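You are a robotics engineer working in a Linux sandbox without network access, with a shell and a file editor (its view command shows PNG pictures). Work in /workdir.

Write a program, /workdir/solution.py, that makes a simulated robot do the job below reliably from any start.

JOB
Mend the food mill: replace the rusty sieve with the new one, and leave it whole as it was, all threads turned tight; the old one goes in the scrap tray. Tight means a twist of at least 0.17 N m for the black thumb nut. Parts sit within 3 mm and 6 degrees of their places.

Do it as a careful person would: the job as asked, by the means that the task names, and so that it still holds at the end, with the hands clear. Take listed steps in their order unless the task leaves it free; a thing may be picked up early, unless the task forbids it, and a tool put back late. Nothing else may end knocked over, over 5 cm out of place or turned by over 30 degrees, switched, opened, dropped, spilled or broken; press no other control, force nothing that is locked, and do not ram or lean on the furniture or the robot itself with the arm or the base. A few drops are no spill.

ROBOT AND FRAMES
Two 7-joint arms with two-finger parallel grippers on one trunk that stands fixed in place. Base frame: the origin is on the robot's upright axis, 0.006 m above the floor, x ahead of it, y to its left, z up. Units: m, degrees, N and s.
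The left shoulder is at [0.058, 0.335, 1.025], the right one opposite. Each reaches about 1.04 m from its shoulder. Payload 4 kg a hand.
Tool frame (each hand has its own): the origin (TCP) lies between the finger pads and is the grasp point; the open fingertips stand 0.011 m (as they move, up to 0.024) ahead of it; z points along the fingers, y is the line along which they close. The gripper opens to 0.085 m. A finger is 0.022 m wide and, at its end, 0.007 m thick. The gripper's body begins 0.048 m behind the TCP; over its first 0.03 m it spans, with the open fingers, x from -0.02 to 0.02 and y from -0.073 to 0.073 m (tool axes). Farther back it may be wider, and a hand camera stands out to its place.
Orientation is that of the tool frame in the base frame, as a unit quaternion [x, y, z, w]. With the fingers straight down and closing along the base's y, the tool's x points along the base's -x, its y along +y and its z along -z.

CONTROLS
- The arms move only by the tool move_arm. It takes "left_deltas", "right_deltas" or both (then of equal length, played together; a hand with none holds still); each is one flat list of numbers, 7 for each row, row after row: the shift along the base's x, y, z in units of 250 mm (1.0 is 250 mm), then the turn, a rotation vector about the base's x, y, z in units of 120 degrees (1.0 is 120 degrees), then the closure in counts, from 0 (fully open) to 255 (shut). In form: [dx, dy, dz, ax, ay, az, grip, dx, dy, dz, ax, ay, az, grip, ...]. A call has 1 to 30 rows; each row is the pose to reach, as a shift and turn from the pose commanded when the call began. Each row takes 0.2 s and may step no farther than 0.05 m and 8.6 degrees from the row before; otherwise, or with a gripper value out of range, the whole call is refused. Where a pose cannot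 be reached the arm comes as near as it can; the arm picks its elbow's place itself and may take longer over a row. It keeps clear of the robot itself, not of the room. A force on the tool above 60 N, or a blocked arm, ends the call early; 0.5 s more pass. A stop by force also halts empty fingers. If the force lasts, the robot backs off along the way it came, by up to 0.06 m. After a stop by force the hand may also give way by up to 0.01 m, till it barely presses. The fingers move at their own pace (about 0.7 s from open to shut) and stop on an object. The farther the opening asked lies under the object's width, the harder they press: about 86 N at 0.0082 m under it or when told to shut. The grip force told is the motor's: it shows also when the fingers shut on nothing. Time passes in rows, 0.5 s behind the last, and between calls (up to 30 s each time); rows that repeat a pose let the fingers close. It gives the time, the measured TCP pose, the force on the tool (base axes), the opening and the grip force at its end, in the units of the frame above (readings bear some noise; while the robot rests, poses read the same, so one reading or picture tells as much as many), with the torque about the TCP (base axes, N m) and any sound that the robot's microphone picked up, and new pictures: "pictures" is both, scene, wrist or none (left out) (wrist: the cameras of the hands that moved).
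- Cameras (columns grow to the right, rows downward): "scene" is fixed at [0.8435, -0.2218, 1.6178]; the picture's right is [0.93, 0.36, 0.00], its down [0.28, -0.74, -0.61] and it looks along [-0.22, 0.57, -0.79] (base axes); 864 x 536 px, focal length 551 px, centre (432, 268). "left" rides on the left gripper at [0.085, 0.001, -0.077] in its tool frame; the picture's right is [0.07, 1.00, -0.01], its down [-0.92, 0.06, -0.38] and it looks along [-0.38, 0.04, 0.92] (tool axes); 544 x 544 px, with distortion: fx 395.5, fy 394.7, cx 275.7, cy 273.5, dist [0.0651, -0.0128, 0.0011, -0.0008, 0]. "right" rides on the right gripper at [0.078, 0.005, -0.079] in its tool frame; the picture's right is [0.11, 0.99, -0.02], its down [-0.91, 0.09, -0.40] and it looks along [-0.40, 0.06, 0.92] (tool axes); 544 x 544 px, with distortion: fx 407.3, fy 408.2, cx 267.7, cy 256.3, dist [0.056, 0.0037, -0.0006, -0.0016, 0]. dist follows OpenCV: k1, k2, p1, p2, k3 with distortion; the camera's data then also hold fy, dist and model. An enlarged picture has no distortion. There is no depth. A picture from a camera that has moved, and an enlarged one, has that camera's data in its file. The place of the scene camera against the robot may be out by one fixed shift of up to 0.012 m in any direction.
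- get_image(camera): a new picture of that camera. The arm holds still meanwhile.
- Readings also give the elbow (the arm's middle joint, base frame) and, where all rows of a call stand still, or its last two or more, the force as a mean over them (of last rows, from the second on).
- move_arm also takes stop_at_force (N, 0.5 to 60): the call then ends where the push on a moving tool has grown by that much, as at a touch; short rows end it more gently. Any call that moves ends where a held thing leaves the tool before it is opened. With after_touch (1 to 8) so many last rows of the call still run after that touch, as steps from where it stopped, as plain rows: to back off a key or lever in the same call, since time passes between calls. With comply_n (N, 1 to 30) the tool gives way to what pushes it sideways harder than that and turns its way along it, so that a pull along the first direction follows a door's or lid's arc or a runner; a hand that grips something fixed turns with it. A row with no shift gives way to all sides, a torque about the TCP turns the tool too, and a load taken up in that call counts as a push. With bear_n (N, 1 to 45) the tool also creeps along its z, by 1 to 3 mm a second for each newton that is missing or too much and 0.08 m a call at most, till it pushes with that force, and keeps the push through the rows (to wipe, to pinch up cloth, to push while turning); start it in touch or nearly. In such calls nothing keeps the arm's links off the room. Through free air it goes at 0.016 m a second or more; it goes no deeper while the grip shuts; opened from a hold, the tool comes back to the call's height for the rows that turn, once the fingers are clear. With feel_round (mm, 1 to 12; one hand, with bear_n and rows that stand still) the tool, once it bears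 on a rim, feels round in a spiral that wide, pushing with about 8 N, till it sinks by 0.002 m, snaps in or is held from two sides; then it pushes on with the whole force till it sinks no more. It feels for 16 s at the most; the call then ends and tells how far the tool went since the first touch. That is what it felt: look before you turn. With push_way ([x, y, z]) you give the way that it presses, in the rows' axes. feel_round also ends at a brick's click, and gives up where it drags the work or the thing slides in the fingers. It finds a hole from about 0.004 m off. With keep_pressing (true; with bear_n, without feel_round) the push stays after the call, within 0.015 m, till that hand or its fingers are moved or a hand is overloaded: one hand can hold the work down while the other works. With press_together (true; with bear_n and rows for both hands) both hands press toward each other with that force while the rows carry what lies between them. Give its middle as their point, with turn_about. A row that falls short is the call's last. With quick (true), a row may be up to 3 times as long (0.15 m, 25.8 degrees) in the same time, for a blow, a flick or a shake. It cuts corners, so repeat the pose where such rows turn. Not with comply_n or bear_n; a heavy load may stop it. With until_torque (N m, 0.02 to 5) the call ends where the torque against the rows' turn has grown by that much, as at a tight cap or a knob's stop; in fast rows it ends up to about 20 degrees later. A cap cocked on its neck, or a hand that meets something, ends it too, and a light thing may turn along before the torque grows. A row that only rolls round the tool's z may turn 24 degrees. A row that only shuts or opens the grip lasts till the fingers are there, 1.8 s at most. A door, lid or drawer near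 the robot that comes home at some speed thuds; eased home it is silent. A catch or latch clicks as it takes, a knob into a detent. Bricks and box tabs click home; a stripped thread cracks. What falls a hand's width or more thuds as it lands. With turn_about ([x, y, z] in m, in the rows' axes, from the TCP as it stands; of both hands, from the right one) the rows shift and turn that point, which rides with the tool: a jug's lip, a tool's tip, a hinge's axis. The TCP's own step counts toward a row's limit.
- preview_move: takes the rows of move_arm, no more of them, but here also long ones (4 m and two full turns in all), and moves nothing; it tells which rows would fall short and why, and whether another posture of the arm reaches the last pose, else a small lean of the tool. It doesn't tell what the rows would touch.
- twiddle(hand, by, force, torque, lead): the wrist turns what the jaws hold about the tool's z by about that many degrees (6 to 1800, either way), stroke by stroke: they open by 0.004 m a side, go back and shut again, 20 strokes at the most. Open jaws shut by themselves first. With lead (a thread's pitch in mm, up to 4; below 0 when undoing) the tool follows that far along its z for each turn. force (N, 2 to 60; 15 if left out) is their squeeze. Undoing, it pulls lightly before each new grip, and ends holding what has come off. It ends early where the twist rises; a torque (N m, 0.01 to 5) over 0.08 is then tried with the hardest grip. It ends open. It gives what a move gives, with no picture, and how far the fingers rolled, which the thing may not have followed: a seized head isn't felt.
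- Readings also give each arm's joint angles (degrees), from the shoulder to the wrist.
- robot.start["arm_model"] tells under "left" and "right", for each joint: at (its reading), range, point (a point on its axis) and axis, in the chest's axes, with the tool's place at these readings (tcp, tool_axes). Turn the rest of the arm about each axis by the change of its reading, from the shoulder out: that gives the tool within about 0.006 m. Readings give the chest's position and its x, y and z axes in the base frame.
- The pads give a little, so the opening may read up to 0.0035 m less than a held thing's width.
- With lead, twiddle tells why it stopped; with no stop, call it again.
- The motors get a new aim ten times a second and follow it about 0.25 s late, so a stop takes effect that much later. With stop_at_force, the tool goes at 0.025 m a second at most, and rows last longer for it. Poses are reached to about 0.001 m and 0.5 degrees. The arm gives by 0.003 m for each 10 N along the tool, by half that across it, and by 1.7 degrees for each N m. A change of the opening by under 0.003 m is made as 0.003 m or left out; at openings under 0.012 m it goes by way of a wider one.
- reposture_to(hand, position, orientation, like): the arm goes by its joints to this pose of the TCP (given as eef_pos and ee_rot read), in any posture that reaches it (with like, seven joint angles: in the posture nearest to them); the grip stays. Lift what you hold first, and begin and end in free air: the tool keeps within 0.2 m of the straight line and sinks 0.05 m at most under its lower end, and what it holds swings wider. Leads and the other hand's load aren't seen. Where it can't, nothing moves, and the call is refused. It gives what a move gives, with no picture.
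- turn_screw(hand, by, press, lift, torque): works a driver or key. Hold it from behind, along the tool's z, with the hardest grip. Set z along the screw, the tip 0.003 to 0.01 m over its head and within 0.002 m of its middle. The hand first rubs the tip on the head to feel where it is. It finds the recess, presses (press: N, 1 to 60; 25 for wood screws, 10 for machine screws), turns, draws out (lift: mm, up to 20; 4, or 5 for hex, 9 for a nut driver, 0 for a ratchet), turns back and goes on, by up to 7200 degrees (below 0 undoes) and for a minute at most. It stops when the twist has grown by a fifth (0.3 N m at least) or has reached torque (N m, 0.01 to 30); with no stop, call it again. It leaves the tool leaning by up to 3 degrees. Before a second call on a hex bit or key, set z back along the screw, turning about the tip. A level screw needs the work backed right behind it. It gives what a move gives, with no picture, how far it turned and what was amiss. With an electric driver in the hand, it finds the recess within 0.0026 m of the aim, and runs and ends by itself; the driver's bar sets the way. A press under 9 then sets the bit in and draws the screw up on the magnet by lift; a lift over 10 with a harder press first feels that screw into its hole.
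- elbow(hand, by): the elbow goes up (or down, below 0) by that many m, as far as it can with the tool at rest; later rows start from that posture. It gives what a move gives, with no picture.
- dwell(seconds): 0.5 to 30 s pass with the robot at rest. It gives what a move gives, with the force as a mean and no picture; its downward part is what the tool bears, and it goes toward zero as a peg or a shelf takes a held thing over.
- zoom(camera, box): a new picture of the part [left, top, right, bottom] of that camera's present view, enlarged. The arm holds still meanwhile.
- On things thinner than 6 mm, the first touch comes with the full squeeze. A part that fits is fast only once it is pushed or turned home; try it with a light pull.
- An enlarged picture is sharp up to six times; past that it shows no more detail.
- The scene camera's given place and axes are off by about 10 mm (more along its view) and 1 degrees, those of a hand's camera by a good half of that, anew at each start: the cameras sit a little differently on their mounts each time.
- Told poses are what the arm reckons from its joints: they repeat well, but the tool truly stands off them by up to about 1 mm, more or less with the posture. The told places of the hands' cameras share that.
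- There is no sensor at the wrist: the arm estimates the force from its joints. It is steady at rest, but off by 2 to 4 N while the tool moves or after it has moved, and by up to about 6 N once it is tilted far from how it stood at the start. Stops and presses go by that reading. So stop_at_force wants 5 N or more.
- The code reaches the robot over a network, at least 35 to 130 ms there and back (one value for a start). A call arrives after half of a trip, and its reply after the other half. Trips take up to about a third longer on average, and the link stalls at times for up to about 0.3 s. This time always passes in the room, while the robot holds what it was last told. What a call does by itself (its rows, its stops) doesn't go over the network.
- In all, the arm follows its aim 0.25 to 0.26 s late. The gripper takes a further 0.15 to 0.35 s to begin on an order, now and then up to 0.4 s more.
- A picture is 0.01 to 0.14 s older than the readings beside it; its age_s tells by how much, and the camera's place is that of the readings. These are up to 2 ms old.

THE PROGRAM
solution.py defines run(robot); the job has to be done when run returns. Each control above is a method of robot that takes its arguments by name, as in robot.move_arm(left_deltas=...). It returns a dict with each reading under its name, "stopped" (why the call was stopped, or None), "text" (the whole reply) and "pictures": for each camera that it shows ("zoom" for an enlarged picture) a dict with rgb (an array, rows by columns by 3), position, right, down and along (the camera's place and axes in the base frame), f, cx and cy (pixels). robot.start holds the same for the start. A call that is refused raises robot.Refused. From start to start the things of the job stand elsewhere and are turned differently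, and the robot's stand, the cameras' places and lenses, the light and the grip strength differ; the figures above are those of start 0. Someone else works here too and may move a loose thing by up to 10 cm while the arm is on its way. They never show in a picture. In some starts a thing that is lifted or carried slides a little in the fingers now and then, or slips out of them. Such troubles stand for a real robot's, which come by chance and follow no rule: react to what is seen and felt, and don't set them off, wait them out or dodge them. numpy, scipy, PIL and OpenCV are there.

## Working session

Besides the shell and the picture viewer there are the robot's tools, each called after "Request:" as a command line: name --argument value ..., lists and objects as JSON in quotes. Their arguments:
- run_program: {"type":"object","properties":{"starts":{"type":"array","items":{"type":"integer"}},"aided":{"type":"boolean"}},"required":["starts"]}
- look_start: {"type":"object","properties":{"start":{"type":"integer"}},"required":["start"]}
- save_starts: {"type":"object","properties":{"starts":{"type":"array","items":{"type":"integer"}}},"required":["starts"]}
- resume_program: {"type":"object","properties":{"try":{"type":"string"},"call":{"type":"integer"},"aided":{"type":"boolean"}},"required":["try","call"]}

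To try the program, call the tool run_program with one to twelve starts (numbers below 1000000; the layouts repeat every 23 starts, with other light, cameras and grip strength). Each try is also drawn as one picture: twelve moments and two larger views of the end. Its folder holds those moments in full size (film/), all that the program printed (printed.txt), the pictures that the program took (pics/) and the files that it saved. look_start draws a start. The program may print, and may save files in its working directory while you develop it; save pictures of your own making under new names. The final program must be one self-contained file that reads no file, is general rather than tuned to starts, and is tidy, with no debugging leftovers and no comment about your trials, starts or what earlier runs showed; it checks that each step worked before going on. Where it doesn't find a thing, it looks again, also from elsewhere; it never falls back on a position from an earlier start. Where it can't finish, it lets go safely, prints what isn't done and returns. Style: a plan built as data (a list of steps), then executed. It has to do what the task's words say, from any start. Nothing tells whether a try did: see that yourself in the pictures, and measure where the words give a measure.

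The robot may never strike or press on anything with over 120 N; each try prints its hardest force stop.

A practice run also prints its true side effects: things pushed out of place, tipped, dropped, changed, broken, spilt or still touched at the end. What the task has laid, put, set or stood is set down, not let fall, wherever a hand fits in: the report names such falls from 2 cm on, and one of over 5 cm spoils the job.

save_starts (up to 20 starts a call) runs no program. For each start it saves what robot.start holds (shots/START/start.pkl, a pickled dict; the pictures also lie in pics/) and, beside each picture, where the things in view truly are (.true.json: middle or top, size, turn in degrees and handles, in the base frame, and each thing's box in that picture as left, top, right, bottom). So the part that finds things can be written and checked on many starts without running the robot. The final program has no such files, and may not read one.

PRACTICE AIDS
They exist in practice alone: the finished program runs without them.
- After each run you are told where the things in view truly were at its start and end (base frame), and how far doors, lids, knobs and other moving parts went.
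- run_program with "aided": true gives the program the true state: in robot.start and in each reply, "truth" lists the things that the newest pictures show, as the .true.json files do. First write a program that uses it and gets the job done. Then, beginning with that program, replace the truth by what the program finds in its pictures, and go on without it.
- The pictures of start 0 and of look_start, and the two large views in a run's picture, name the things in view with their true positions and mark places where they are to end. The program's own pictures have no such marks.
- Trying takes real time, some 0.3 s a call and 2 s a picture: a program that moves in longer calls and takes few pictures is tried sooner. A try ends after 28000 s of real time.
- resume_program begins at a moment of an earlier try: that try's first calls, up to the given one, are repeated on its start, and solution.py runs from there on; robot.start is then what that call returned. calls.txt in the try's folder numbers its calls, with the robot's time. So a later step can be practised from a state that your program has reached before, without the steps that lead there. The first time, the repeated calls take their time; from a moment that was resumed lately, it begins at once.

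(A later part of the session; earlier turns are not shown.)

```bash
cd /workdir && cat src/h_job.py
```

```text
# --------------------------------------------------------------------------------------- job

SWEEP = 126                       # degrees to either side in a stroke on a thumb nut
FREE_STROKES = 5                  # that a thumb nut surely makes before it comes to its seat
SEAT_TWIST = 0.27                 # the rise in N m that ends a stroke
SNUG_TWIST, TIGHT_TWIST = 0.08, 0.28      # the latter leaves a margin over the 0.17 N m asked for


class Job(Bench):
    """The steps of the repair. Each can be begun again after it has raised Trouble."""

    def glimpse_mill(self, view):
        """Where the picture shows a blue bridge across a red handle, or None."""
        group = [part.at(upright((0.6, 0, ROUGH_TABLE)), ROUGH_SIZE) for part in (self.bowl, self.bridge)]
        pivot = centre_of(group[0])
        shifts = np.array([(x, y, 0) for x in steps_within(0.45, 0.008) for y in steps_within(1, 0.008)])
        near_red = ndimage.maximum_filter(view.colours["red"], int(0.25 * view.f / (view.camera.p - pivot)[2]))
        shifts = shifts[view.sample(near_red, view.project(pivot + shifts), 0) > 0.5]
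        scores = np.array([colour_match(view, regrouped(group, pivot, vector=UP * yaw), shifts)
                           for yaw in range(0, 360, 5)])
        if scores.size and scores.max() > 0.6:
            yaw, place = np.unravel_index(scores.argmax(), scores.shape)
            return group[0].pose.moved(shifts[place], UP * 5 * yaw)
        return None

    def first_views(self):
        yield View(self.robot.get_image(camera="scene")["pictures"]["scene"])
        for arm in self.arms:
            arm.reposture(Pose(arm.shoulder + (0.42, 0, 0.08), pointing(0, 45)))
        yield View(self.robot.get_image(camera="scene")["pictures"]["scene"])
        for arm in self.arms:
            yield arm.view()

    def find_mill(self):
        for scene in self.first_views():
            rough = self.glimpse_mill(scene)
            if rough:
                break
        else:
            raise Trouble("the mill is not to be seen")
        self.arm, self.helper = sorted(self.arms, key=lambda arm: apart(arm.shoulder, rough.p))
        heading = self.helper.outward(rough.p)
        self.rest = Pose(self.helper.shoulder + 0.33 * toward(heading), pointing(heading, 0))
        self.helper.reposture(self.rest)
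        self.measure_mill(rough)
        scene.told = scene.told.moved(self.bowl.pose.p - rough.p)
        self.table = Table(self.bowl.pose.p)
        self.table.update(scene, apart(self.table.cells, self.bowl.pose.p) < 0.25)

    def measure_mill(self, rough):
        """Get the mill's pose and size, and the true seat of the camera, from four sides."""
        arm, views, pixels, keys = self.arm, [], [], ring(0.09, RIM, 8)
        group = [part.at(rough, ROUGH_SIZE) for part in (self.bowl, self.bridge)]
        stands = [lambda mill: arm.viewpoint(mill(UP * RIM), 0.38),
                  lambda mill: arm.viewpoint(mill((0.04, 0, RIM)), 0.28, lean=40),
                  lambda mill: Pose(mill(UP * 0.19), pointing(arm.outward(mill.p) + 80, 0)),
                  lambda mill: Pose(mill(UP * 0.17), pointing(arm.outward(mill.p) - 80, 0))]
        for stand in stands:
            arm.reposture(stand(group[0].pose))
            views.append(arm.view())
            views[-1].error = views[0].error
            group = locate(views[-1], group, *((0.03, 3, 0.1) if pixels else (0.16, 40, 0.12)))
            if not group:
                raise Trouble("the mill does not show clearly")
            bowl, _ = refine(views[-1:], group, freedom(0.003, 0.01, 1, 2, 0.03))
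            pixels.append(views[-1].project(bowl.outward(keys)))
            group = bowl, _ = calibrate(views, pixels, group, keys)
        group += search(views[0], [self.crank.at(bowl.pose, bowl.size)], 0.002, 180)[0]
        own = [freedom(), freedom(0.0005, 0.0002, 0, 0.3), freedom(0.001, 0.0002, 0.3, 2)]
        for spans in ((6, 3, 2), (2, 2)):
            self.assemble(group[0])
            group = refine(views, group, freedom(0.005, 0.005, 0, 2, 0.02), own, self.nuts, True, spans)
        if min(part.share for part in group) < 0.55:
            raise Trouble("the pictures of the mill do not agree")
        arm.camera_error = views[0].error
        self.assemble(group[0])
        self.note([self.bowl, self.bridge, self.crank], group)
        self.first_yaw, self.drawn = self.bowl.pose.yaw, np.zeros(3)
        self.crank_turn = self.crank.pose.yaw - self.bowl.pose.yaw

    def assemble(self, bowl):
        """Take every part of the mill to be in its place on this bowl."""
        for part in self.mill:
            part.pose, part.size = bowl.pose, bowl.size
        for stud, nut, side in zip(self.studs, self.nuts, (1, -1)):
            stud.pose = Pose(bowl.outward(EY * side * STUD_OUT), bowl.pose.R)
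            nut.pose = upright(self.seat_on(stud))
        self.old.pose, self.new.size = upright(bowl.outward(UP * SIEVE_SEAT)), bowl.size

    def survey_table(self):
        for view, point in self.sweep():
            for thing in (self.new, self.tray):
                if not thing.pose:
                    self.sight_anew(view, thing, point)
            if self.new.pose and self.tray.pose:
                return
        raise Trouble(f"the {(self.tray if self.new.pose else self.new).name} is not to be seen")

    # Holding the mill still

    def handle_grasp(self, bowl):
        return Pose(bowl.outward(HANDLE), pointing(bowl.pose.yaw, 70))

    def spare_reach_at(self, bowl):
        """How easily one hand gets to the handle of this bowl, and the other over both nuts."""
        over_nuts = [Pose(bowl.outward((0, side * STUD_OUT, 0.15)), pointing(0, 0)) for side in (1, -1)]
        return min(self.helper.spare_reach(self.handle_grasp(bowl)), *map(self.arm.spare_reach, over_nuts))

    def turn_handle_to_robot(self):
        """The mill is also drawn into reach, as far as its feet stay well on the table."""
        place = self.bowl.pose.p
        spare = self.spare_reach_at(self.bowl.at(upright(place, bearing(place))))
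        away = max(np.clip(spare - 0.01, -0.1, 0), min(0.125 - self.table.inland(place), 0.03))
        self.slide_mill(bearing(place), toward(bearing(place)) * away)

    def turn_mill_back(self):
        self.slide_mill(self.first_yaw, -self.drawn)

    def slide_mill(self, yaw, shift):
        """Take the mill by its bridge, turn it on its feet to this yaw and shift it."""
        arm, bowl, bridge = self.arm, self.bowl, self.bridge
        halfway = bowl.pose.yaw + wrap(yaw - bowl.pose.yaw) / 2
        side = 90 if wrap(arm.outward(bowl.pose.p) - halfway) > -20 else -90

        def tool(rise=0.0):
            heading = bowl.pose.yaw + side
            above = UP * (fingertip(BRIDGE.width) + rise)
            return Pose(bridge.middle - toward(heading) * 0.055 * bridge.size + above, pointing(heading, 0))

        self.open_round(bridge)
        self.inspect(bowl, lambda: tool(0.08))
        self.reach_round(bridge, tool())
        self.squeeze(bridge, HARDEST)
        start, goal = bowl.pose, upright(bowl.pose.p + shift, yaw)
        hand = start.inverse() * arm.aim
        arm.move([between(start, goal, share) * hand for share in np.linspace(0, 1, 30)], pace=0.005)
        self.note([bowl], [bowl.at(goal)])
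        self.open_round(bridge)
        self.inspect(bowl, lambda: tool(0.08))
        self.drawn = self.drawn + (bowl.pose.p - start.p if apart(bowl.pose.p, goal.p) < 0.02 else shift)
        if abs(wrap(bowl.pose.yaw - yaw)) > 4:
            raise Trouble("the mill has not turned with the hand")

    def hold_handle(self):
        helper, bowl, width = self.helper, self.bowl, HANDLE_WIDTH * self.bowl.size
        self.release_handle()
        if self.spare_reach_at(bowl) < 0:
            self.turn_handle_to_robot()
        helper.grip(width + 0.025)
        for rise in (0.08, 0.035):
            self.inspect(bowl, lambda: self.arm.viewpoint(bowl.pose(UP * RIM), 0.28))
            tool = self.helping_hand.pose = self.handle_grasp(bowl)
            helper.move([tool.moved(UP * 0.08)], [tool.moved(UP * rise)])
        if helper.feel(tool) > 0.004:
            raise Trouble("something is in the way at the mill's handle")
        helper.grip(width - FIRM)
        if not helper.pinches(width):
            raise Trouble("the fingers have missed the mill's handle")

    def release_handle(self):
        helper = self.helper
        if self.helping_hand.pose:
            helper.grip(HANDLE_WIDTH + 0.025)
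            helper.move([helper.aim.moved(UP * 0.08)], [self.rest])
            self.helping_hand.pose = None

    # The thumb nuts

    def seat_on(self, stud):
        return stud.outward(UP * NUT_SEAT)

    def inspect_nut(self, nut, stud, swerve):
        """Find a nut on its stud. Returns how high it stands over its seat."""
        self.open_round(nut)
        view = self.inspect(nut, lambda: self.grasp(nut, 0, swerve, 0.03))
        seen = locate(view, [nut], 0.008, 18)
        if not seen:
            if locate(view, [stud], 0.001):
                self.mill.remove(nut)
                nut.astray = True
            raise Trouble("the thumb nut does not stand on its stud")
        seat, ray = self.seat_on(stud), centre_of(seen[0]) - view.camera.p
        along = (seat - seen[0].pose.p)[:2] @ ray[:2] / (ray[:2] @ ray[:2])
        nut.pose = seen[0].pose.moved(along * ray)
        return nut.pose.p[2] - seat[2]

    def swerve_at(self, nut):
        return wrap(self.arm.aim.yaw - self.arm.outward(nut.pose.p))

    def wind(self, nut, angle, **options):
        """Turn the gripped nut, following its thread. False if the hand was stopped."""
        before = self.swerve_at(nut)
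        free = self.arm.screw(nut.pose.p, angle, PITCH, **options)
        angle = angle if free else self.swerve_at(nut) - before
        nut.pose = nut.pose.moved(UP * PITCH * angle / 360, UP * angle)
        return free

    def regrip(self, nut, swerve, squeeze):
        self.open_round(nut)
        square = self.grasp(nut, 0, self.swerve_at(nut))
        if self.arm.aim.tilt < 179 or np.linalg.norm(square.p - self.arm.aim.p) > 0.002:
            self.arm.move([square])
        self.arm.screw(nut.pose.p, NUT.period * round((swerve - self.swerve_at(nut)) / NUT.period))
        self.squeeze(nut, squeeze)

    def take_off_nut(self, end):
        nut, stud = self.nuts[end], self.studs[end]
        if nut in self.mill:
            self.unscrew(nut, stud)
        self.put_by([nut], 0)

    def unscrew(self, nut, stud):
        """Undo the nut stroke by stroke, and end holding it."""
        height = self.inspect_nut(nut, stud, 18 - SWEEP)
        seated = nut.pose.p[2] - max(height, 0)
        self.reach_round(nut, self.grasp(nut, 0, 18 - SWEEP))
        self.squeeze(nut, HARDEST)
        self.wind(nut, 40, pace=8)
        while nut.pose.p[2] < seated + 2 * THREAD:
            self.wind(nut, SWEEP - self.swerve_at(nut))
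            if nut.pose.p[2] > seated + THREAD / 2 and self.comes_off(nut, stud):
                return
            self.regrip(nut, -SWEEP, FIRM)
        raise Trouble("the thumb nut does not come off")

    def comes_off(self, nut, stud):
        """Pull lightly at the gripped nut, and keep it if the mill is felt and seen to stay behind."""
        arm, start, drag, views = self.arm, self.arm.aim, self.arm.drag, []
        held = arm.pose.inverse() * nut.pose
        for pull in (0.0035, 0.01):
            arm.move([start.moved(UP * pull)], pace=0.004)
            if arm.drag > drag + 0.002:
                break
            views.append(arm.view())
            views[-1].cover([nut.at(arm.pose * held, nut.size * 1.15)])
        bridge_end = np.vstack([ring(radius, RIM, 180) for radius in np.arange(0.01, 0.02, 0.0003)])
        if len(views) == 2 and has_stayed(*views, stud.outward(bridge_end)):
            nut.pose = arm.pose * held
            self.hold([nut])
        else:
            arm.move([start], pace=0.003)
        return bool(self.load)

    def screw_on_nut(self, end):
        nut, stud = self.nuts[end], self.studs[end]
        if nut in self.mill:
            self.inspect_nut(nut, stud, SWEEP - 18)
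            self.reach_round(nut, self.grasp(nut, 0, SWEEP - 18))
        else:
            self.set_nut_on(nut, stud)
            self.wind(nut, -2 * SWEEP)
            for _ in range(FREE_STROKES - 1):
                self.regrip(nut, SWEEP, FIRM)
                self.wind(nut, -2 * SWEEP)
        self.tighten(nut)
        self.lift(0.03)
        if self.inspect_nut(nut, stud, 0) > 0.0015:
            raise Trouble("the thumb nut sticks above its seat")

    def set_nut_on(self, nut, stud):
        self.fetch([nut], 0, 10)
        aside = -0.012 * toward(self.arm.outward(stud.pose.p) + SWEEP)
        view = self.inspect(stud, lambda: self.holding_at(self.seat_on(stud) + aside + UP * 0.028, SWEEP))
        if abs(lean_of(self.load[nut])) > 10:
            raise Trouble("the thumb nut has slid in the fingers")
        seen = locate(view, [stud], 0.001, behind=self.others([stud]))
        seat = self.seat_on(seen[0] if seen else stud)
        if not self.lower(self.holding_at(seat + UP * (THREAD - 0.0007), SWEEP), 0.01):
            raise Trouble("the thumb nut does not go over its stud")
        self.load, nut.pose = {}, upright(at_height(seat, nut.pose.p[2]), nut.pose.yaw)
        self.mill.append(nut)

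    def tighten(self, nut):
        """Turn the nut down till its seat is felt, and on till it withstands enough twist."""
        twist = 0.0
        for _ in range(16):
            self.regrip(nut, SWEEP, HARDEST)
            if twist > SNUG_TWIST:
                self.wind(nut, -8, pace=2)
            elif not self.wind(nut, -2 * SWEEP, until_torque=SEAT_TWIST):
                self.wind(nut, -7, pace=2)
            twist = self.twist_let_go(nut)
            if twist > TIGHT_TWIST:
                return
        raise Trouble("the thumb nut does not come tight")

    def twist_let_go(self, nut):
        """Open the fingers, and give the twist that they had kept up on the nut."""
        held = self.arm.reading("torque")[2]
        self.open_round(nut)
        return held - self.arm.reading("torque")[2]

    # The works and the sieves

    def put_by(self, things, lean):
        """Stand things on the table, and see where they have come to be."""
        self.fetch(things, lean, STEEPEST)
        self.lift(0.04 if things is self.works else 0.005)
        self.park()
        self.find_near(things, lean)

    def lift_out_works(self):
        self.put_by(self.works, EASY_LEAN)

    def rust_in_tray(self):
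        """Find the scrap tray, and tell whether the rusty sieve lies in its middle."""
        self.arm.grip(WIDEST)
        view = self.inspect(self.tray, lambda: self.arm.viewpoint(self.tray.pose.p, 0.32, over=6))
        return colour_match(view, [self.old.at(self.tray.pose.moved(UP * TRAY_FLOOR))]) > 0.7

    def scrap_old_sieve(self):
        def place(rise=0.0):
            return self.tray.pose(UP * (TRAY_FLOOR + rise))

        def tool(rise=0.0):
            """Where the tray is far, the sieve is tipped and set down on its near edge."""
            tilt = max(0, self.lean_for(self.old.at(upright(place())), 0) - lean_of(self.load[self.old]))
            middle = place(rise + 0.052 * np.sin(np.radians(tilt)))
            tipped = Pose(middle, turn(toward(self.arm.outward(middle) - 90) * tilt))
            return tipped * self.holding_at(middle).moved(-middle)

        if not self.load and self.rust_in_tray():
            return
        needed = self.lean_for(self.old.at(upright(place())))
        self.fetch([self.old], min(needed, STEEPEST_IN_BOWL), STEEPEST)
        self.inspect(self.tray, lambda: tool(0.06).moved(-0.03 * toward(self.arm.outward(place()))))
        self.lower(tool())
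        self.let_go()
        self.old.astray = not self.rust_in_tray()
        if self.old.astray:
            raise Trouble("the rusty sieve does not lie in the scrap tray")

    def fit_new_sieve(self):
        def tool(rise=0.0):
            return self.holding_at(self.bowl.outward(UP * SIEVE_SEAT) + UP * rise)

        self.fetch([self.new], EASY_LEAN, STEEPEST_IN_BOWL + 2)
        self.inspect(self.bowl, lambda: tool(0.1))
        if not self.lower(tool(), 0.012):
            raise Trouble("the new sieve does not go down to its seat")
        self.let_go()
        self.inspect(self.new, lambda: self.arm.viewpoint(self.bowl.pose.p, 0.24))
        if apart(self.new.pose.p, self.bowl.pose.p) > 0.004 or self.new.pose.tilt > 5:
            raise Trouble("the new sieve does not lie in its seat")
        self.mill.append(self.new)

    def put_back_works(self):
        def tool(rise=0.0):
            tools = [self.bowl.pose.moved(UP * rise, UP * yaw) * self.load[self.bridge].inverse()
                     for yaw in (0, 180)]
            return min(tools, key=lambda tool: abs(wrap(tool.yaw - self.arm.outward(tool.p))))

        self.fetch(self.works, EASY_LEAN, STEEPEST)
        self.inspect(self.bowl, lambda: tool(0.075).moved(self.bowl.pose.R[:, 0] * 0.025))
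        if not self.lower(tool(), 0.028):
            raise Trouble("the bridge does not go down over the studs")
        self.bridge.pose, self.crank.pose = self.bowl.pose, upright(self.bowl.pose.p, self.crank.pose.yaw)
        self.mill += self.works
        self.let_go()

    def set_crank(self, slack):
        """See that the crank is in its place, and turn it to within slack of how it pointed."""
        crank = self.crank
        for _ in range(3):
            self.find_near([crank], EASY_LEAN)
            angle = wrap(self.bowl.pose.yaw + self.crank_turn - crank.pose.yaw)
            if abs(angle) < slack:
                return
            tool = self.grasp(crank, self.lean_for(crank, 0), -angle / 2)
            self.travel(tool.moved(UP * 0.05))
            self.reach_round(crank, tool)
            self.squeeze(crank, FIRM)
            self.arm.screw(crank.middle, angle, pace=4)
            self.open_round(crank)
            self.lift(0.05)
        raise Trouble("the crank does not turn")

    def recover(self):
        """After a trouble, keep what is still held, let go of all else, and back off."""
        if not self.table:
            return
        self.mishaps += 1
        if self.load and not self.pinches(self.held):
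            self.lose_load()
        if not self.load:
            self.arm.grip(max(self.arm.asked, min(self.arm.opening + 0.011, 0.045)))
        if self.arm.aim.p[2] < self.table.height + 0.18:
            self.lift(0.03)

    def empty_hand(self):
        """Put by what is held; if that cannot be done, set it down where the hand is."""
        if self.load and self.mishaps < 2:
            self.park()
        elif self.load:
            self.arm.feel(Pose(at_height(self.arm.aim.p, self.table.height), self.arm.aim.R), 12)
            self.let_go()

    def stand_clear(self):
        if self.table:
            self.overlook(self.bowl.pose.p)


PLAN = [
    ("find the mill", Job.find_mill),
    ("turn the mill's handle to the robot", Job.turn_handle_to_robot),
    ("find the new sieve and the scrap tray", Job.survey_table),
    ("hold the mill by its handle", Job.hold_handle),
    ("take off the first thumb nut", Job.take_off_nut, 0),
    ("take off the second thumb nut", Job.take_off_nut, 1),
    ("let go of the handle", Job.release_handle),
    ("lift out the crank, bridge and paddle", Job.lift_out_works),
    ("put the rusty sieve in the scrap tray", Job.scrap_old_sieve),
    ("lay the new sieve in the bowl", Job.fit_new_sieve),
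    ("put back the crank, bridge and paddle", Job.put_back_works),
    ("turn the crank clear of the studs", Job.set_crank, 25),
    ("hold the mill by its handle again", Job.hold_handle),
    ("screw the second thumb nut tight", Job.screw_on_nut, 1),
    ("screw the first thumb nut tight", Job.screw_on_nut, 0),
    ("let go of the handle again", Job.release_handle),
    ("turn the mill back as it stood", Job.turn_mill_back),
    ("turn the crank back as it stood", Job.set_crank, 3),
    ("stand clear", Job.stand_clear),
]
WIND_UP = [Job.empty_hand, Job.release_handle, Job.stand_clear]


def attempt(job, step, details=(), patience=6):
    """Do a step, beginning it again after each trouble. False if it does not work out."""
    while patience > 0:
        try:
            step(job, *details)
            return True
        except (Trouble, job.robot.Refused) as trouble:
            print(f"Trouble: {trouble}")
            patience -= 4 if isinstance(trouble, Blocked) else 1
            with contextlib.suppress(Trouble, job.robot.Refused):
                job.recover()
    return False


def run(robot):
    job = Job(robot)
    for index, (_, step, *details) in enumerate(PLAN):
        if not attempt(job, step, details):
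            for last_step in WIND_UP:
                attempt(job, last_step)
            print("Not done:", "; ".join(title for title, *_ in PLAN[index:]))
            return
    print("The mill is mended.")
```

```bash
cd /workdir && cat src/g_bench.py
```

```text
# ------------------------------------------------------------------------ finding and handling

ROUGH_TABLE, ROUGH_SIZE = 0.72, 0.96      # only for aiming the first look
BACK_LEAN, EASY_LEAN, STEEPEST_IN_BOWL, STEEPEST = -25, 20, 28, 55
FIRM, HARDEST = 0.0055, WIDEST            # how far under a thing's width the jaws are sent


def lean_of(held):
    """The lean of the tool at which a thing with this pose in the tool's frame stands upright."""
    return np.degrees(np.arctan2(held.axis[0], -held.axis[2]))


def rise_over(points, standing, margin, floor=0.0):
    """How far the points have to rise to be above all that stands within margin of them."""
    tops = np.where(apart(points[:, None], standing) < margin, standing[:, 2], floor).max(1)
    return (tops - points[:, 2]).max()


class Bench:
    """What is known of the things on the table, and the ways to find and handle them."""

    def __init__(self, robot):
        self.robot = robot
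        self.arms = [Arm(robot, side) for side in ("left", "right")]
        self.arm = self.helper = self.table = None
        self.bowl, self.bridge, self.crank = (
            Thing("bowl", BOWL), Thing("bridge", BRIDGE), Thing("crank", CRANK))
        self.studs = [Thing("stud", STUD), Thing("stud", STUD)]
        self.nuts = [Thing("thumb nut", NUT), Thing("thumb nut", NUT)]
        self.old, self.new = Thing("rusty sieve", RUSTY_SIEVE), Thing("new sieve", SIEVE)
        self.tray = Thing("scrap tray", TRAY)
        self.helping_hand = Thing("helping hand", HELPING_HAND)
        self.works = [self.crank, self.bridge]
        self.mill = [self.bowl, *self.works, *self.studs, *self.nuts, self.old]
        self.things = [*self.mill, self.new, self.tray, self.helping_hand]
        self.load = {}      # thing in the hand: its pose in the tool's frame
        self.mishaps = 0    # since the load was taken

    @property
    def held(self):
        return next(iter(self.load), None)

    # Looking

    def others(self, things):
        return [thing for thing in self.things if thing.pose and thing not in things]

    def standing(self, things):
        """Points all over the other things."""
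        return np.vstack([thing.surface() for thing in self.others(things)])

    def note(self, things, seen):
        """Take over the poses seen; the rest of the mill goes with the bowl."""
        if self.bowl in things:
            change = seen[things.index(self.bowl)].pose * self.bowl.pose.inverse()
            for part in self.mill:
                part.pose = change * part.pose
        for thing, sighting in zip(things, seen):
            thing.pose, thing.size, thing.share = sighting.pose, sighting.size, sighting.share

    def group_of(self, thing):
        """The things by which this one is found."""
        if thing in self.mill:
            return [part for part in (self.bowl, self.bridge, *self.studs) if part in self.mill]
        return self.works if thing in self.works else [thing]

    def rests(self, thing):
        """The ways in which a thing may have come to lie about where it is."""
        ground = upright(at_height(centre_of(thing), self.table.height))
        return [thing.at(ground * Pose(rest.p * thing.size, rest.R))
                for rest in (Pose(), *thing.kind.falls)]

    def sightings(self, view, thing, radius):
        """Look for a thing, with those by which it is found, in each way that it may stand."""
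        group, wide = self.group_of(thing), radius > 0.05
        behind = self.others(self.mill if thing in self.mill and wide else group)
        if wide and group[0].kind is NUT:
            view.cover(behind)
            view.covered |= self.table.beyond(view)
        if thing is self.tray and (wide or not self.load):
            yield locate_tray(view, self.rests(thing)[0], radius + 0.1)
        elif group is self.works and wide:
            yield locate_works(view, self.crank, self.rests(self.bridge), radius, behind)
        elif len(group) > 1:
            loose = group is self.works and thing.astray
            play = freedom(0.0003, 0.001 * loose, 3 * loose, 5 if group is self.works else 0.3)
            yield locate(view, group, radius, 180 if wide else 8, 0, behind,
                         [play * (part is self.bridge) for part in group], loose)
        else:
            for fallen, guess in enumerate(self.rests(thing) + group if thing.astray else group):
                yield locate(view, [guess], radius, guess.period / 2, 0, behind,
                             loose=fallen > 0 and thing.kind is not NUT)

    def sight(self, view, thing, radius=0.015):
        """Find the thing in the picture, within radius of where it was last."""
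        best = None
        for seen in self.sightings(view, thing, radius):
            if seen and (not best or credit(seen) > credit(best) + 0.04):
                best = seen
        if best and thing is self.new and self.old in self.mill:
            best = best if apart(best[0].pose.p, self.bowl.pose.p) > 0.06 else None
        if best:
            self.note(self.group_of(thing), best)
        return bool(best)

    def overlook(self, point):
        """A picture of the table round the point from high above."""
        if not self.load:
            self.arm.grip(WIDEST)
        self.travel(self.arm.viewpoint(at_height(point, self.table.height), 0.44, over=20 * bool(self.load)))
        view = self.look()
        if not self.load:
            self.table.update(view)
        return view

    def sweep(self):
        """Look down on each part of the table in turn, and give the pictures."""
        cells = self.table.cells
        left = apart(cells, self.arm.shoulder) < 1.0
        for _ in range(7):
            gain = ndimage.uniform_filter((left & self.table.bare) * 1.0, 60) * self.table.bare
            gain *= (apart(cells, self.arm.shoulder) < 0.9) * (0.6 - apart(cells, self.bowl.pose.p))
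            if gain.max() < 0.015:
                return
            point = cells[np.unravel_index(gain.argmax(), gain.shape)]
            left &= apart(cells, point) > 0.22
            yield self.overlook(point), point

    def seek(self, thing):
        """Find a thing that is not where it was: from above that place, then from elsewhere."""
        if thing.pose and self.sight(self.overlook(self.group_of(thing)[0].pose.p), thing, 0.16):
            return
        for view, point in self.sweep():
            if self.sight_anew(view, thing, point):
                return
        raise Trouble(f"the {thing.name} is not to be seen")

    def sight_anew(self, view, thing, point):
        group = self.group_of(thing)
        before = [part.at(part.pose) for part in group]
        self.note(group, [part.at(upright(point - UP * group[0].kind.foot * part.size))
                          for part in group])
        if self.sight(view, thing, 0.3):
            return True
        self.note(group, before)
        return False

    def inspect(self, thing, hover):
        """Go to the pose that hover() gives and find the thing from there. Returns the picture."""
        for _ in range(3):
            if thing.astray:
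                opening = self.arm.asked
                self.seek(thing)
                self.arm.grip(opening)
            self.travel(hover())
            if self.arm.tangled and not self.load:
                self.untangle()
                self.travel(hover())
            view = self.look()
            thing.astray = not self.sight(view, thing)
            if not thing.astray:
                return view
        raise Trouble(f"the {thing.name} does not show clearly from near")

    def look(self):
        """A picture, from which the pose of what is held is taken anew."""
        view, tool = self.arm.view(), self.arm.pose
        if self.load:
            held = [thing.at(tool * pose) for thing, pose in self.load.items()]
            self.note(list(self.load), locate_held(view, held, tool))
            self.load = {thing: tool.inverse() * thing.pose for thing in self.load}
            view.cover(self.load)
        return view

    # Moving

    def travel(self, goal):
        """Go to the pose over whatever stands between, no higher than is needed."""
        self.arm.raise_elbow()
        arm, start = self.arm, self.arm.aim
        carried = np.vstack([arm.hull, *(thing.at(pose).surface() for thing, pose in self.load.items())])
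        swerve = (wrap(goal.yaw - arm.outward(goal.p)) - wrap(start.yaw - arm.outward(start.p))
                  + wrap(arm.outward(goal.p) - arm.outward(start.p)))
        way = [between(start, goal.moved(vector=-UP * swerve), share).moved(vector=UP * swerve * share)
               for share in np.linspace(0, 1, 21)]
        standing, level = self.standing(self.load), -np.inf
        if apart(start.p, goal.p) > 0.01 or abs(swerve) > 20:
            level = max(pose.p[2] + rise_over(pose(carried), standing, 0.025, self.table.height)
                        for pose in way) + 0.012
        for pose in way:
            pose.p[2] = max(pose.p[2], level)
        arm.move([way[0]], way[1:], [goal], pace=0.025 if self.load else 0.045)
        self.check_load()

    def untangle(self):
        """Roll the arm's joints back, high over the table where the wrist is nearly straight."""
        heading = self.arm.outward(self.bowl.pose.p)
        aloft = Pose(self.arm.shoulder + 0.62 * toward(heading), pointing(heading, 45))
        self.travel(aloft)
        self.arm.reposture(aloft)

    def check_load(self):
        for thing, pose in self.load.items():
            thing.pose = self.arm.pose * pose
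        if self.load and not self.pinches(self.held):
            name = self.held.name
            self.lose_load()
            raise Trouble(f"the {name} has slipped out of the fingers")

    def lose_load(self):
        """Take what was held to lie somewhere under the hand."""
        for thing, pose in self.load.items():
            place = at_height(self.arm.pose(pose.p), self.table.height - thing.kind.foot * thing.size)
            thing.pose, thing.astray = upright(place, (self.arm.pose * pose).yaw), True
        self.load = {}

    def pinches(self, thing):
        return self.arm.pinches(thing.kind.width * thing.size)

    def grasp(self, thing, lean, swerve=0.0, rise=0.0):
        """The tool's pose for holding a thing, with the pads along its axis and on a nut's flats."""
        heading, axis = self.arm.outward(thing.pose.p) + swerve, thing.pose.axis
        point, tipped = thing.middle, abs(axis[2]) < 0.99
        if tipped:
            heading += wrap(bearing(axis) - heading, 180)
        if thing.kind is NUT:
            heading += 0 if tipped else wrap(thing.pose.yaw - heading, NUT.period)
            point, axis = thing.outward(UP * 0.01) - UP * thing.size * (0.009 if tipped else 0.0065), UP
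        R = pointing(heading, lean)
        pads = point + axis * (0.008 * abs(axis @ R[:, 2]) + 0.011 * abs(axis @ R[:, 0]))
        return Pose(pads + UP * rise - R[:, 2] * (fingertip(thing.kind.width) - 0.008), R)

    def lean_for(self, thing, wanted=EASY_LEAN):
        """The nearest lean with which the hand gets to the thing and a little above it."""
        for lean in leans_near(wanted):
            if self.arm.spare_reach(self.grasp(thing, lean, rise=0.03)) > 0:
                return lean
        raise Trouble(f"the {thing.name} is out of reach")

    def best_grasp(self, things, lean):
        """A grasp in reach and clear of all else, with this lean against the thing or near it."""
        thing, hull, standing = things[0], self.arm.hull, self.standing(things)
        usual = self.grasp(thing, self.lean_for(thing, lean))
        if apart(thing.pose.p, self.bowl.pose.p) < 0.03 and thing.pose.tilt < 8:
            return usual

        def awkwardness(tool):
            swerve = wrap(tool.yaw - self.arm.outward(tool.p))
            return (abs(lean_of(tool.inverse() * thing.pose) - lean) + abs(swerve) / 8
                    + 100 * (abs(swerve) > 150))

        tools = [self.grasp(thing, other, swerve) for swerve in range(-144, 145, 36)
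                 for other in range(BACK_LEAN, 1 + (STEEPEST if abs(swerve) < 45 else 25), 5)]
        for tool in sorted([usual, *tools], key=awkwardness):
            if (self.arm.spare_reach(tool.moved(UP * 0.03)) > 0
                    and rise_over(tool(hull), standing, 0.012) < -0.003):
                return tool
        return usual

    def open_round(self, thing):
        self.arm.grip(thing.kind.width * thing.size + 0.011)

    def squeeze(self, thing, by):
        self.arm.grip(thing.kind.width * thing.size - by)
        if not self.pinches(thing):
            raise Trouble(f"the fingers have missed the {thing.name}")

    def reach_round(self, thing, tool):
        """Bring the open fingers straight down to both sides of the thing."""
        self.arm.move([tool.moved(UP * 0.024)])
        if self.arm.feel(tool) > 0.003:
            raise Trouble(f"something is in the way at the {thing.name}")

    def take(self, things, tool):
        self.reach_round(things[0], tool)
        self.squeeze(things[0], FIRM if things[0].kind is NUT else HARDEST)
        self.hold(things)

    def hold(self, things):
        self.load = {thing: self.arm.pose.inverse() * thing.pose for thing in things}
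        self.mill = [part for part in self.mill if part not in things]
        self.mishaps = 0

    def lift(self, by):
        self.arm.move([self.arm.aim.moved(UP * by)], pace=0.012)
        self.check_load()

    def holding_at(self, place, swerve=0.0):
        """The tool's pose that stands what it holds upright at the place."""
        held = self.load[self.held]
        R = pointing(self.arm.outward(place) + swerve, 0)
        R = swing(R @ held.axis, UP) @ R
        return Pose(place - R @ held.p, R)

    def lower(self, tool, slow=0.008):
        """Bring what is held down to rest, the last part of the way by feel."""
        self.arm.move([at_level(tool, self.arm.aim)], [tool.moved(UP * slow)], pace=0.02)
        short = self.arm.feel(tool)
        self.check_load()
        return short < 0.003

    def let_go(self):
        thing, self.load = self.held, {}
        self.open_round(thing)
        self.lift(0.03)

    def free_spot(self, tool_at):
        """The roomiest place for what is held; tool_at(place) is the pose that puts it there."""
        arm, table, standing = self.arm, self.table, self.standing(self.load)
        spots = table.cells[::2, ::2][table.bare[::2, ::2]]
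        spots = np.array([spot for spot in spots[apart(spots, self.bowl.pose.p) < 0.5]
                          if arm.spare_reach(tool_at(spot + UP * 0.12)) > 0
                          and apart(spot, arm.shoulder) < self.held.kind.farthest]).reshape(-1, 3)
        outward = unit((spots - arm.shoulder) * (1, 1, 0))
        tall = cKDTree(standing[standing[:, 2] > table.height + 0.04, :2])
        steep = lean_of(self.load[self.held]) > STEEPEST_IN_BOWL + 5
        room = [tall.query((spots - 0.13 * outward)[:, :2])[0] - 0.08] if steep else []
        for offset, radius in self.held.kind.room:
            centres = spots + offset * np.cross(UP, outward)
            room += [table.margin(centres) - radius,
                     cKDTree(standing[:, :2]).query(centres[:, :2])[0] - radius - 0.02]
        room = np.min(room, axis=0)
        if not np.any(room > -0.02):
            raise Trouble("there is no room on the table")
        return spots[(np.minimum(room, 0.03) - 0.1 * apart(spots, arm.aim.p) - (room < -0.02)).argmax()]

    def park(self):
        """Stand what is held on a bare part of the table, as nearly upright as the hand can."""
        thing, lean = self.held, lean_of(self.load[self.held])
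        askew = not BACK_LEAN <= lean <= STEEPEST and thing.kind is NUT
        hull = self.arm.hull

        def tool_at(spot):
            if askew:
                return self.grasp(thing.at(upright(spot)), np.clip(lean, BACK_LEAN, STEEPEST))
            tool = self.holding_at(spot - UP * thing.kind.foot * thing.size)
            return tool.moved(UP * max(0, spot[2] - tool(hull)[:, 2].min()))

        spot = self.free_spot(tool_at)
        self.travel(tool_at(spot + UP * 0.018))
        self.look()
        if not self.lower(tool_at(spot)):
            self.table.bare &= apart(self.table.cells, spot) > 0.01
            raise Trouble(f"the {thing.name} does not come down to the table")
        self.let_go()
        thing.astray = askew

    def find_near(self, things, lean):
        """Find things from just above them, with the fingers ready."""
        thing = things[0]
        rise = UP * (0.03 if thing.kind is NUT else 0.06)
        self.open_round(thing)
        view = self.inspect(thing, lambda: self.best_grasp(things, lean).moved(rise))
        if thing in self.mill:
            seen = locate(view, [thing], 0.004, thing.period / 2, behind=self.others([thing]))
            if not seen:
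                raise Trouble(f"the {thing.name} is not in its place in the mill")
            self.note([thing], seen)

    def fetch(self, things, lean, steepest):
        """Get things into the hand; held badly, they are put by and taken anew."""
        thing = things[0]
        for _ in range(5):
            if not self.load:
                self.find_near(things, lean)
                if thing.pose.tilt > 60 and thing.kind is not NUT:
                    break
                tool = self.best_grasp(things, lean)
                if np.linalg.norm(turn_between(self.arm.aim.R, tool.R)) > 20:
                    self.travel(tool.moved(UP * 0.03))
                self.take(things, tool)
            if -10 <= lean_of(self.load[thing]) <= steepest and self.mishaps < 2:
                return
            self.park()
        raise Trouble(f"the {thing.name} cannot be taken upright")
```

```bash
cd /workdir && cat src/f_arm.py; cat src/b_models.py
```

```text
# --------------------------------------------------------------------------------------- arm

UPPER_ARM, FOREARM, HAND, WIDEST = 0.4208, 0.3143, 0.3095, 0.085
GIVE = 0.0003                             # of the arm for each newton along the tool
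FOLDED, REACH = 0.29, 0.723               # least and greatest distance from shoulder to wrist


def pointing(heading, lean):
    """The tool's axes with the camera toward the heading, and the fingers leaning that way."""
    return turn(UP * heading) @ turn(-EY * lean) @ np.diag([1.0, -1.0, -1.0])


def leans_near(lean):
    return sorted(range(-10, 65), key=lambda other: abs(other - lean))


def between(start, end, share):
    return start.moved((end.p - start.p) * share, turn_between(start.R, end.R) * share)


def at_level(pose, other):
    return Pose(at_height(pose.p, other.p[2]), pose.R)


def orbit(pose, point, angle, rise=0.0):
    """The pose turned about the upright through the point."""
    return upright(point + UP * rise, angle) * pose.moved(-point)


class Arm:
    """One arm with its gripper and camera.

    `aim` is the pose that it is meant to have; `told` is the same as the rounded rows gave it.
    """

    def __init__(self, robot, side):
        self.robot, self.side, self.reply = robot, side, robot.start
        self.sign = 1 if side == "left" else -1
        self.shoulder = np.array([0.06, 0.33 * self.sign, 1.025])
        self.aim = self.told = self.pose
        self.asked, self.camera_error = self.opening, Pose()
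        self.mount = self.pose.inverse() * told_camera(robot.start["pictures"][side])

    def reading(self, name):
        return np.array(self.reply[f"{self.side}_{name}"], float)

    @property
    def pose(self):
        return Pose(self.reading("eef_pos"), Rotation.from_quat(self.reading("ee_rot")).as_matrix())

    @property
    def opening(self):
        return float(self.reading("width"))

    @property
    def tangled(self):
        """Whether the upper arm or the wrist has rolled over, which leaves no room for turning."""
        return np.abs(self.reading("joint angles")[[2, 4]]).max() > 100

    @property
    def drag(self):
        """How much the tool is held down, by its lag and by the force on it, as a length."""
        return self.aim.p[2] - self.pose.p[2] - GIVE * self.reading("ft_force")[2]

    def pinches(self, width):
        return abs(self.opening - width) < 0.002 and self.reading("grip_force") > 8

    @property
    def hull(self):
        """Points all over the hand, in the tool's frame."""
        return np.vstack([fingers(Pose(), self.opening).surface(), self.mount(ring(0.035, 0.02, 8)),
                          *(ring(0.045, z, 10) for z in (-0.09, -0.13, -0.17, -0.21))])

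    def outward(self, point):
        return bearing(point - self.shoulder)

    def spare_reach(self, tool):
        span = np.linalg.norm(tool.p - HAND * tool.axis - self.shoulder)
        return min(REACH - span, span - FOLDED)

    def settle(self):
        """Take the pose that the arm has come to as its aim."""
        self.aim = self.told = self.pose

    def send(self, poses, **options):
        """Go through the poses, one to a row. True if the arm was not stopped on the way."""
        count = float(np.clip(255 * (1 - self.asked / WIDEST), 0, 255))
        for first in range(0, len(poses), 30):
            rows = []
            for pose in poses[first:first + 30]:
                shift, vector = (pose.p - self.told.p).round(4), turn_between(self.told.R, pose.R).round(1)
                rows += [*(shift / 0.25).tolist(), *(vector / 120).tolist(), count]
            self.reply = self.robot.move_arm(**{f"{self.side}_deltas": rows}, **options)
            self.aim, self.told = pose, self.told.moved(shift, vector)
            if "out of reach" in self.reply["text"]:
                self.settle()
                raise Trouble("a place is out of reach")
            if self.reply["stopped"]:
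                self.settle()
                return False
        return True

    def grip(self, opening):
        if opening != self.asked:
            self.asked = opening
            self.send([self.aim])

    def move(self, *legs, pace=0.045):
        """Go through free air; each leg is a list of poses, eased into and out of."""
        poses = [self.aim]
        for leg in legs:
            way = [poses[-1], *leg]
            marks = np.cumsum([0] + [max(np.linalg.norm(b.p - a.p) / pace, 1e-6,
                                         np.linalg.norm(turn_between(a.R, b.R)) / 8.4)
                                     for a, b in zip(way, leg)])
            strides = np.r_[0.4, np.ones(max(0, int(np.ceil(marks[-1] - 0.8)))), 0.4]
            if marks[-1] > 0.002:
                for at in np.interp(strides.cumsum() / strides.sum(), marks / marks[-1], range(len(way))):
                    i = min(int(at), len(leg) - 1)
                    poses.append(between(way[i], way[i + 1], at - i))
        if not self.send(poses[1:]):
            why = self.reply["stopped"]
            raise (Trouble if "left the tool" in why else Blocked)(why)

    def feel(self, goal, force=8):
        """Creep to the goal or to a touch. Returns how far above the goal the tool stays."""
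        count = int(np.linalg.norm(goal.p - self.aim.p) / 0.003) + 1
        self.send([between(self.aim, goal, (i + 1) / count) for i in range(count)],
                  stop_at_force=force)
        return self.pose.p[2] - goal.p[2]

    def screw(self, point, angle, lead=0.0, pace=12, **options):
        """Turn about the upright through the point, rising by lead for each turn to the left."""
        pace = pace if self.aim.tilt > 179.5 else min(pace, 8)
        angles = np.linspace(0, angle, int(abs(angle) / pace) + 2)[1:]
        return self.send([orbit(self.aim, point, a, lead * a / 360) for a in angles], **options)

    def raise_elbow(self):
        """Bring the elbow back up if it has strayed to one side."""
        if abs(self.reading("joint angles")[2]) > 45:
            with contextlib.suppress(self.robot.Refused):
                self.reply = self.robot.elbow(hand=self.side, by=0.2)
                self.settle()

    def reposture(self, tool):
        """Take the pose with the elbow straight above the line from shoulder to wrist."""
        wrist = tool.p - HAND * tool.axis - self.shoulder
        span, heading = min(np.linalg.norm(wrist), REACH), bearing(wrist)
        elbow = np.arccos((span ** 2 - UPPER_ARM ** 2 - FOREARM ** 2) / (2 * UPPER_ARM * FOREARM))
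        lift = angle_between(wrist, UP) - np.degrees(np.arcsin(FOREARM * np.sin(elbow) / span))
        like = [-self.sign * heading, lift, 0, np.degrees(elbow), 0,
                tool.tilt - lift - np.degrees(elbow), -self.sign * wrap(tool.yaw - heading)]
        try:
            self.reply = self.robot.reposture_to(
                hand=self.side, position=tool.p.tolist(), like=np.array(like).tolist(),
                orientation=Rotation.from_matrix(tool.R).as_quat().tolist())
            self.settle()
        except self.robot.Refused:
            self.move([tool])

    def viewpoint(self, point, distance, lean=22, over=0):
        """A pose in reach that sees the point so many degrees over the picture's middle."""
        for lean in leans_near(lean - over):
            R = pointing(self.outward(point), lean)
            tool = Pose(point - R @ self.mount(turn(EX * over) @ UP * distance), R)
            if self.spare_reach(tool) > 0.01:
                break
        return tool

    def view(self):
        rows, columns = self.robot.start["pictures"][self.side]["rgb"].shape[:2]
        reply = self.robot.zoom(camera=self.side, box=[0, 0, columns, rows])
        return View(reply["pictures"]["zoom"], self.camera_error, [fingers(self.pose, self.opening)])


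# ------------------------------------------------------------------------------------ models

def line(a, b, count=12):
    return np.linspace(a, b, count)


def rounded_square(half, radius, z):
    angles = [quarter + a for quarter in range(0, 360, 90) for a in (0, 30, 60, 90)]
    return np.array([toward(i // 4 * 90 + 45) * (half - radius) * 2 ** 0.5 + toward(a) * radius
                     + UP * z for i, a in enumerate(angles)])


@dataclasses.dataclass(eq=False)
class Kind:
    """What a sort of thing looks like and where it is held, at a size of one."""
    shapes: list
    period: float            # the turn after which it looks the same; 0 if it is round
    marks: dict              # colour: points that show it
    foot: float = 0.0        # height of its underside over its origin
    grip: float = 0.0        # height to which the fingertips come down
    width: float = 0.0       # between the pads
    sure: float = 0.5        # the share of its edges that proves it in a wide search
    room: tuple = ((0.0, 0.07),)     # discs (offset to the left, radius) that it needs when put by
    farthest: float = 0.76           # from the shoulder, when put by
    falls: tuple = ()                # poses other than upright in which it may come to lie


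# The bowl, bridge and crank share an origin: on the table under the axis of the whole mill.
RIM, SIEVE_SEAT, NUT_SEAT, STUD_OUT, STUD_TOP = 0.08, 0.02, 0.0905, 0.105, 0.101
PITCH, THREAD = 0.001, 0.0065            # the thread may be a third longer or shorter
HANDLE, HANDLE_WIDTH = np.array([-0.18, 0, 0.086]), 0.024

BOWL = Kind(
    [loops(ring(0.088, RIM, 96), ring(0.094, RIM, 96)), Funnel((0.055, 0.02), (0.088, RIM)),
     *(block((-0.0126, 0.0126), (side * 0.093, side * 0.1184), (0.077, RIM)) for side in (1, -1)),
     block((-0.21, -0.119), (-0.012, 0.012), (0.072, 0.098), drawn=False),
     block((-0.12, -0.096), (-0.01, 0.01), (0.074, 0.08), drawn=False),
     *(lathe([(0.008, 0), (0.008, 0.04)], 8, *toward(a)[:2] * 0.1, drawn=False)
       for a in (60, 180, 300))],
    360, {"red": line((-0.2, 0, 0.087), (-0.128, 0, 0.083))})
STUD = Kind([lathe([(0.003, RIM), (0.003, 0.1), (0.0022, STUD_TOP)], 20, spacing=0.001)], 0, {})
BRIDGE = Kind(
    [block((-0.0108, 0.0108), (-0.1192, 0.1192), (RIM, 0.09), spacing=0.003),
     loops(*(ring(0.0045, 0.09, 24, y=side * STUD_OUT) for side in (1, -1)))],
    180, {"blue": np.vstack([line((0, side * 0.03, 0.088), (0, side * 0.088, 0.088), 8)
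                             for side in (1, -1)])}, foot=0.022, grip=0.077, width=0.0216,
    falls=(Pose(UP * -0.024), Pose(UP * 0.015),
           *(Pose(UP * 0.02, turn(EY * roll)) * Pose(UP * -0.085) for roll in (105, -105))))
CRANK = Kind(
    [lathe([(0.012, 0.092), (0.012, 0.112), (0.01, 0.114)]),
     lathe([(0.006, 0.095), (0.0115, 0.103), (0.0115, 0.1275), (0.006, 0.1336)], x=0.06),
     block((0, 0.066), (-0.0066, 0.0066), (0.092, 0.095)),
     lathe([(0.048, 0.023), (0.048, 0.045)], 16, drawn=False),
     lathe([(0.014, 0.023), (0.014, 0.055), (0.009, 0.079)], 12, drawn=False)],
    360, {"red": line((0.06, 0, 0.11), (0.06, 0, 0.13), 4)}, foot=0.022, grip=0.0955, width=0.024,
    room=((-0.11, 0.035), (0.0, 0.085), (0.11, 0.035)))
NUT = Kind(
    [lathe([(0.013, 0), (0.013, 0.018), (0.011, 0.02)], 10, spacing=0.0015),
     loops(ring(0.0041, 0, 32))],
    36, {"any": np.array([UP * 0.01])}, grip=0.0035, width=0.0255, farthest=0.69, sure=0.45,
    falls=(Pose(UP * 0.02, turn(EX * 180)),
           *(Pose((-0.01, 0, 0.013), turn(EY * 90) @ turn(UP * roll)) for roll in (0, 12, 24))))
SIEVE = Kind(
    [lathe([(0.0522, 0), (0.0522, 0.002)], 72, spacing=0.004),
     lathe([(0.006, 0.002), (0.006, 0.022), (0.0042, 0.0235)], 24)],
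    0, {"dotted": np.vstack([ring(0.025, 0.002, 8), ring(0.045, 0.002, 18)]),
        "bare": ring(0.06, 0, 18)},
    grip=0.006, width=0.012, sure=0.62,
    falls=(Pose(UP * SIEVE_SEAT), Pose(UP * 0.016, turn(EX * 16))))
RUSTY_SIEVE = dataclasses.replace(SIEVE, marks={"rust": SIEVE.marks["dotted"]})
TRAY_WIDTH, TRAY_RIM, TRAY_FLOOR = 0.155, 0.022, 0.004
TRAY = Kind([loops(rounded_square(TRAY_WIDTH / 2, 0.012, TRAY_RIM))], 90,
            {"green": ring(0.06, TRAY_FLOOR, 12)})
HELPING_HAND = Kind(
    [*(lathe([(radius, z), (radius, z + 0.03)], 12, drawn=False)
       for z, radius in zip(np.arange(-0.01, -0.3, -0.03), [0.03, 0.05] + [0.07] * 8)),
     lathe([(0.045, -0.11), (0.045, -0.06)], 12, x=0.085, drawn=False)], 360, {})


class Thing(Body):
    """A part of the job; its pose is None till it has been seen."""

    def __init__(self, name, kind, pose=None, size=1.0):
        super().__init__(kind.shapes, pose, size)
        self.name, self.kind = name, kind
        self.visible = self.share = 0.0
        self.astray = False      # it has fallen, or is not where it was left

    def at(self, pose, size=None):
        return Thing(self.name, self.kind, pose, size or self.size)

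    @property
    def middle(self):
        return self.outward(UP * self.kind.grip)

    @property
    def period(self):
        """The turn about the upright after which it looks the same."""
        return self.kind.period if abs(self.pose.axis[2]) > 0.99 else 360


def fingertip(opening):
    """How far the fingertips stand ahead of the TCP."""
    return np.interp(opening, (0, 0.025, 0.05, 0.07, 0.085), (0.0242, 0.0237, 0.021, 0.016, 0.011))


def fingers(tool, opening):
    """Both fingers with their links, a little stouter than they are."""
    tip, shapes = fingertip(opening), []
    for side in (1, -1):
        for levels in ([(0.0125, 0.009, 0.001), (0.0125, 0.015, -0.011), (0.0125, 0.017, -0.04)],
                       [(0.015, 0.017, -0.038), (0.02, 0.035, -0.048), (0.02, 0.04, -0.075)]):
            shapes.append(solid(np.array([
                (x, side * (opening / 2 + y), tip + z) for half, thick, z in levels
                for x in (-half, half) for y in (-0.0005, thick)]), drawn=False))
    return Body(shapes, tool)
```

```bash
cd /workdir && ls runs/045_start128 runs/045_start128/pics runs/045_start128/film; cat mk.sh; cat rv.py; cat sm.py; cat ed.py
```

```text
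runs/045_start128:
calls.txt
film
film.png
log.txt
pics
printed.txt
solution.py
state10.pkl
v196.pkl
v202.pkl
v207.pkl
v210.pkl
v216.pkl
v221.pkl
v224.pkl
v229.pkl
v234.pkl
v239.pkl
v245.pkl
v248.pkl
v251.pkl
v256.pkl
v261.pkl
v270.pkl

runs/045_start128/film:
00_348s.png
01_371s.png
02_393s.png
03_393s.png
04_415s.png
05_440s.png
06_463s.png
07_488s.png
08_514s.png
09_514s.png
10_542s.png
11_561s.png

runs/045_start128/pics:
234_zoom.json
234_zoom.png
237_zoom.json
237_zoom.png
244_zoom.json
244_zoom.png
249_zoom.json
249_zoom.png
252_zoom.json
252_zoom.png
259_zoom.json
259_zoom.png
264_zoom.json
264_zoom.png
267_zoom.json
267_zoom.png
273_zoom.json
273_zoom.png
278_zoom.json
278_zoom.png
283_zoom.json
283_zoom.png
290_zoom.json
290_zoom.png
293_zoom.json
293_zoom.png
296_zoom.json
296_zoom.png
301_zoom.json
301_zoom.png
307_zoom.json
307_zoom.png
316_zoom.json
316_zoom.png
#!/bin/bash
# mk.sh final | mk.sh [LAST] [RESUME]
cd /workdir; cat src/*.py > solution.py
if [ "$1" != final ]; then cat dbg.py >> solution.py; echo "LAST=${1:-None}; RESUME='$2'" >> solution.py; fi
python3 -c "import runpy;runpy.run_path('solution.py')"
from dev import *
G=ALL();ims=[];lab=[]
cols,w=int(sys.argv[1]),int(sys.argv[2]);raw=False
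for a in sys.argv[3:]:
    if a=='raw': raw=True;continue
    if 'start' in a: run=a;continue
    for n in (views_of(run) if a=='all' else [int(a)]):
        v=RV(G,run,n);ims.append(draw(v,[] if raw else [t for t in v.things if t.pose]));lab.append(f'{run} {n}')
sheet(ims,'v/a.jpg',cols,w,lab)
# compact summary of whole runs
import sys,re,glob,numpy as np
for d in sorted(glob.glob('runs/'+sys.argv[1]+'*'),key=lambda d:int(d.split('start')[1])):
    J={'l':[],'r':[]};tw=[];h=[];ev=[];low=[];step=0;F=0;end=''
    for l in open(d+'/log.txt'):
        w=l.split()
        if ' STEP ' in l: step=w[3]
        m=re.search(r' ([lr]) p\(.*F(\[.*?\]).* j(\[.*\])',l)
        if m:
            J[m[1]].append(eval(m[3]));f=np.linalg.norm(eval(m[2]))
            if f>F: F=f;Fw=f'{w[0]}{m[1]}/s{step}'
        if w[2:3]==['off']: h[-1]+='-+'[w[3]=='True']
        if w[2:3]==['twist']: tw.append(w[3][1:])
        if w[2:4]==['nut','height']: h.append('%.1f'%float(w[4]));tw.append('|') if int(step)>10 else 0
        if 'NOT SIGHTED' in l and step!='2': ev.append(f'{w[0]}/s{step}?{w[4]}')
        if 'TROUBLE' in l or 'REFUSED' in l or 'Traceback' in l: ev.append(f'{w[0]}/s{step}!')
        if 'heard' in l: ev.append(f'{w[0]}/s{step}:'+l.split('heard:')[1].split('|')[0].strip())
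        if w[2:3]==['repo'] and step!='0': ev.append(f'{w[0]}/s{step}repo')
        if w[2:3]==['seen'] and float(l.split('share ')[1][:4])<0.58 and w[3] not in('stud','bridge'): low.append(f'{w[0]}{w[3][0]}'+l.split('share ')[1][1:4])
        if w[2:3]==['END']: end=w[4]
    print(d[5:],'tw',' '.join(tw),'h',' '.join(h),'F%.0f@%s'%(F,Fw),'ev',' '.join(ev[:14]),'low',' '.join(low[:12]))
import glob
def ed(name,*pairs):
    f=glob.glob(f'/workdir/src/{name}*.py')[0] if not name.endswith('.py') else name;s=open(f).read()
    for a,b in zip(pairs[::2],pairs[1::2]):
        if isinstance(a,tuple):
            i=s.index(a[0]);j=s.index(a[1],i+1) if a[1] else len(s);s=s[:i]+b+s[j:]
        else:
            assert s.count(a)==1,(s.count(a),a);s=s.replace(a,b)
    open(f,'w').write(s)
```

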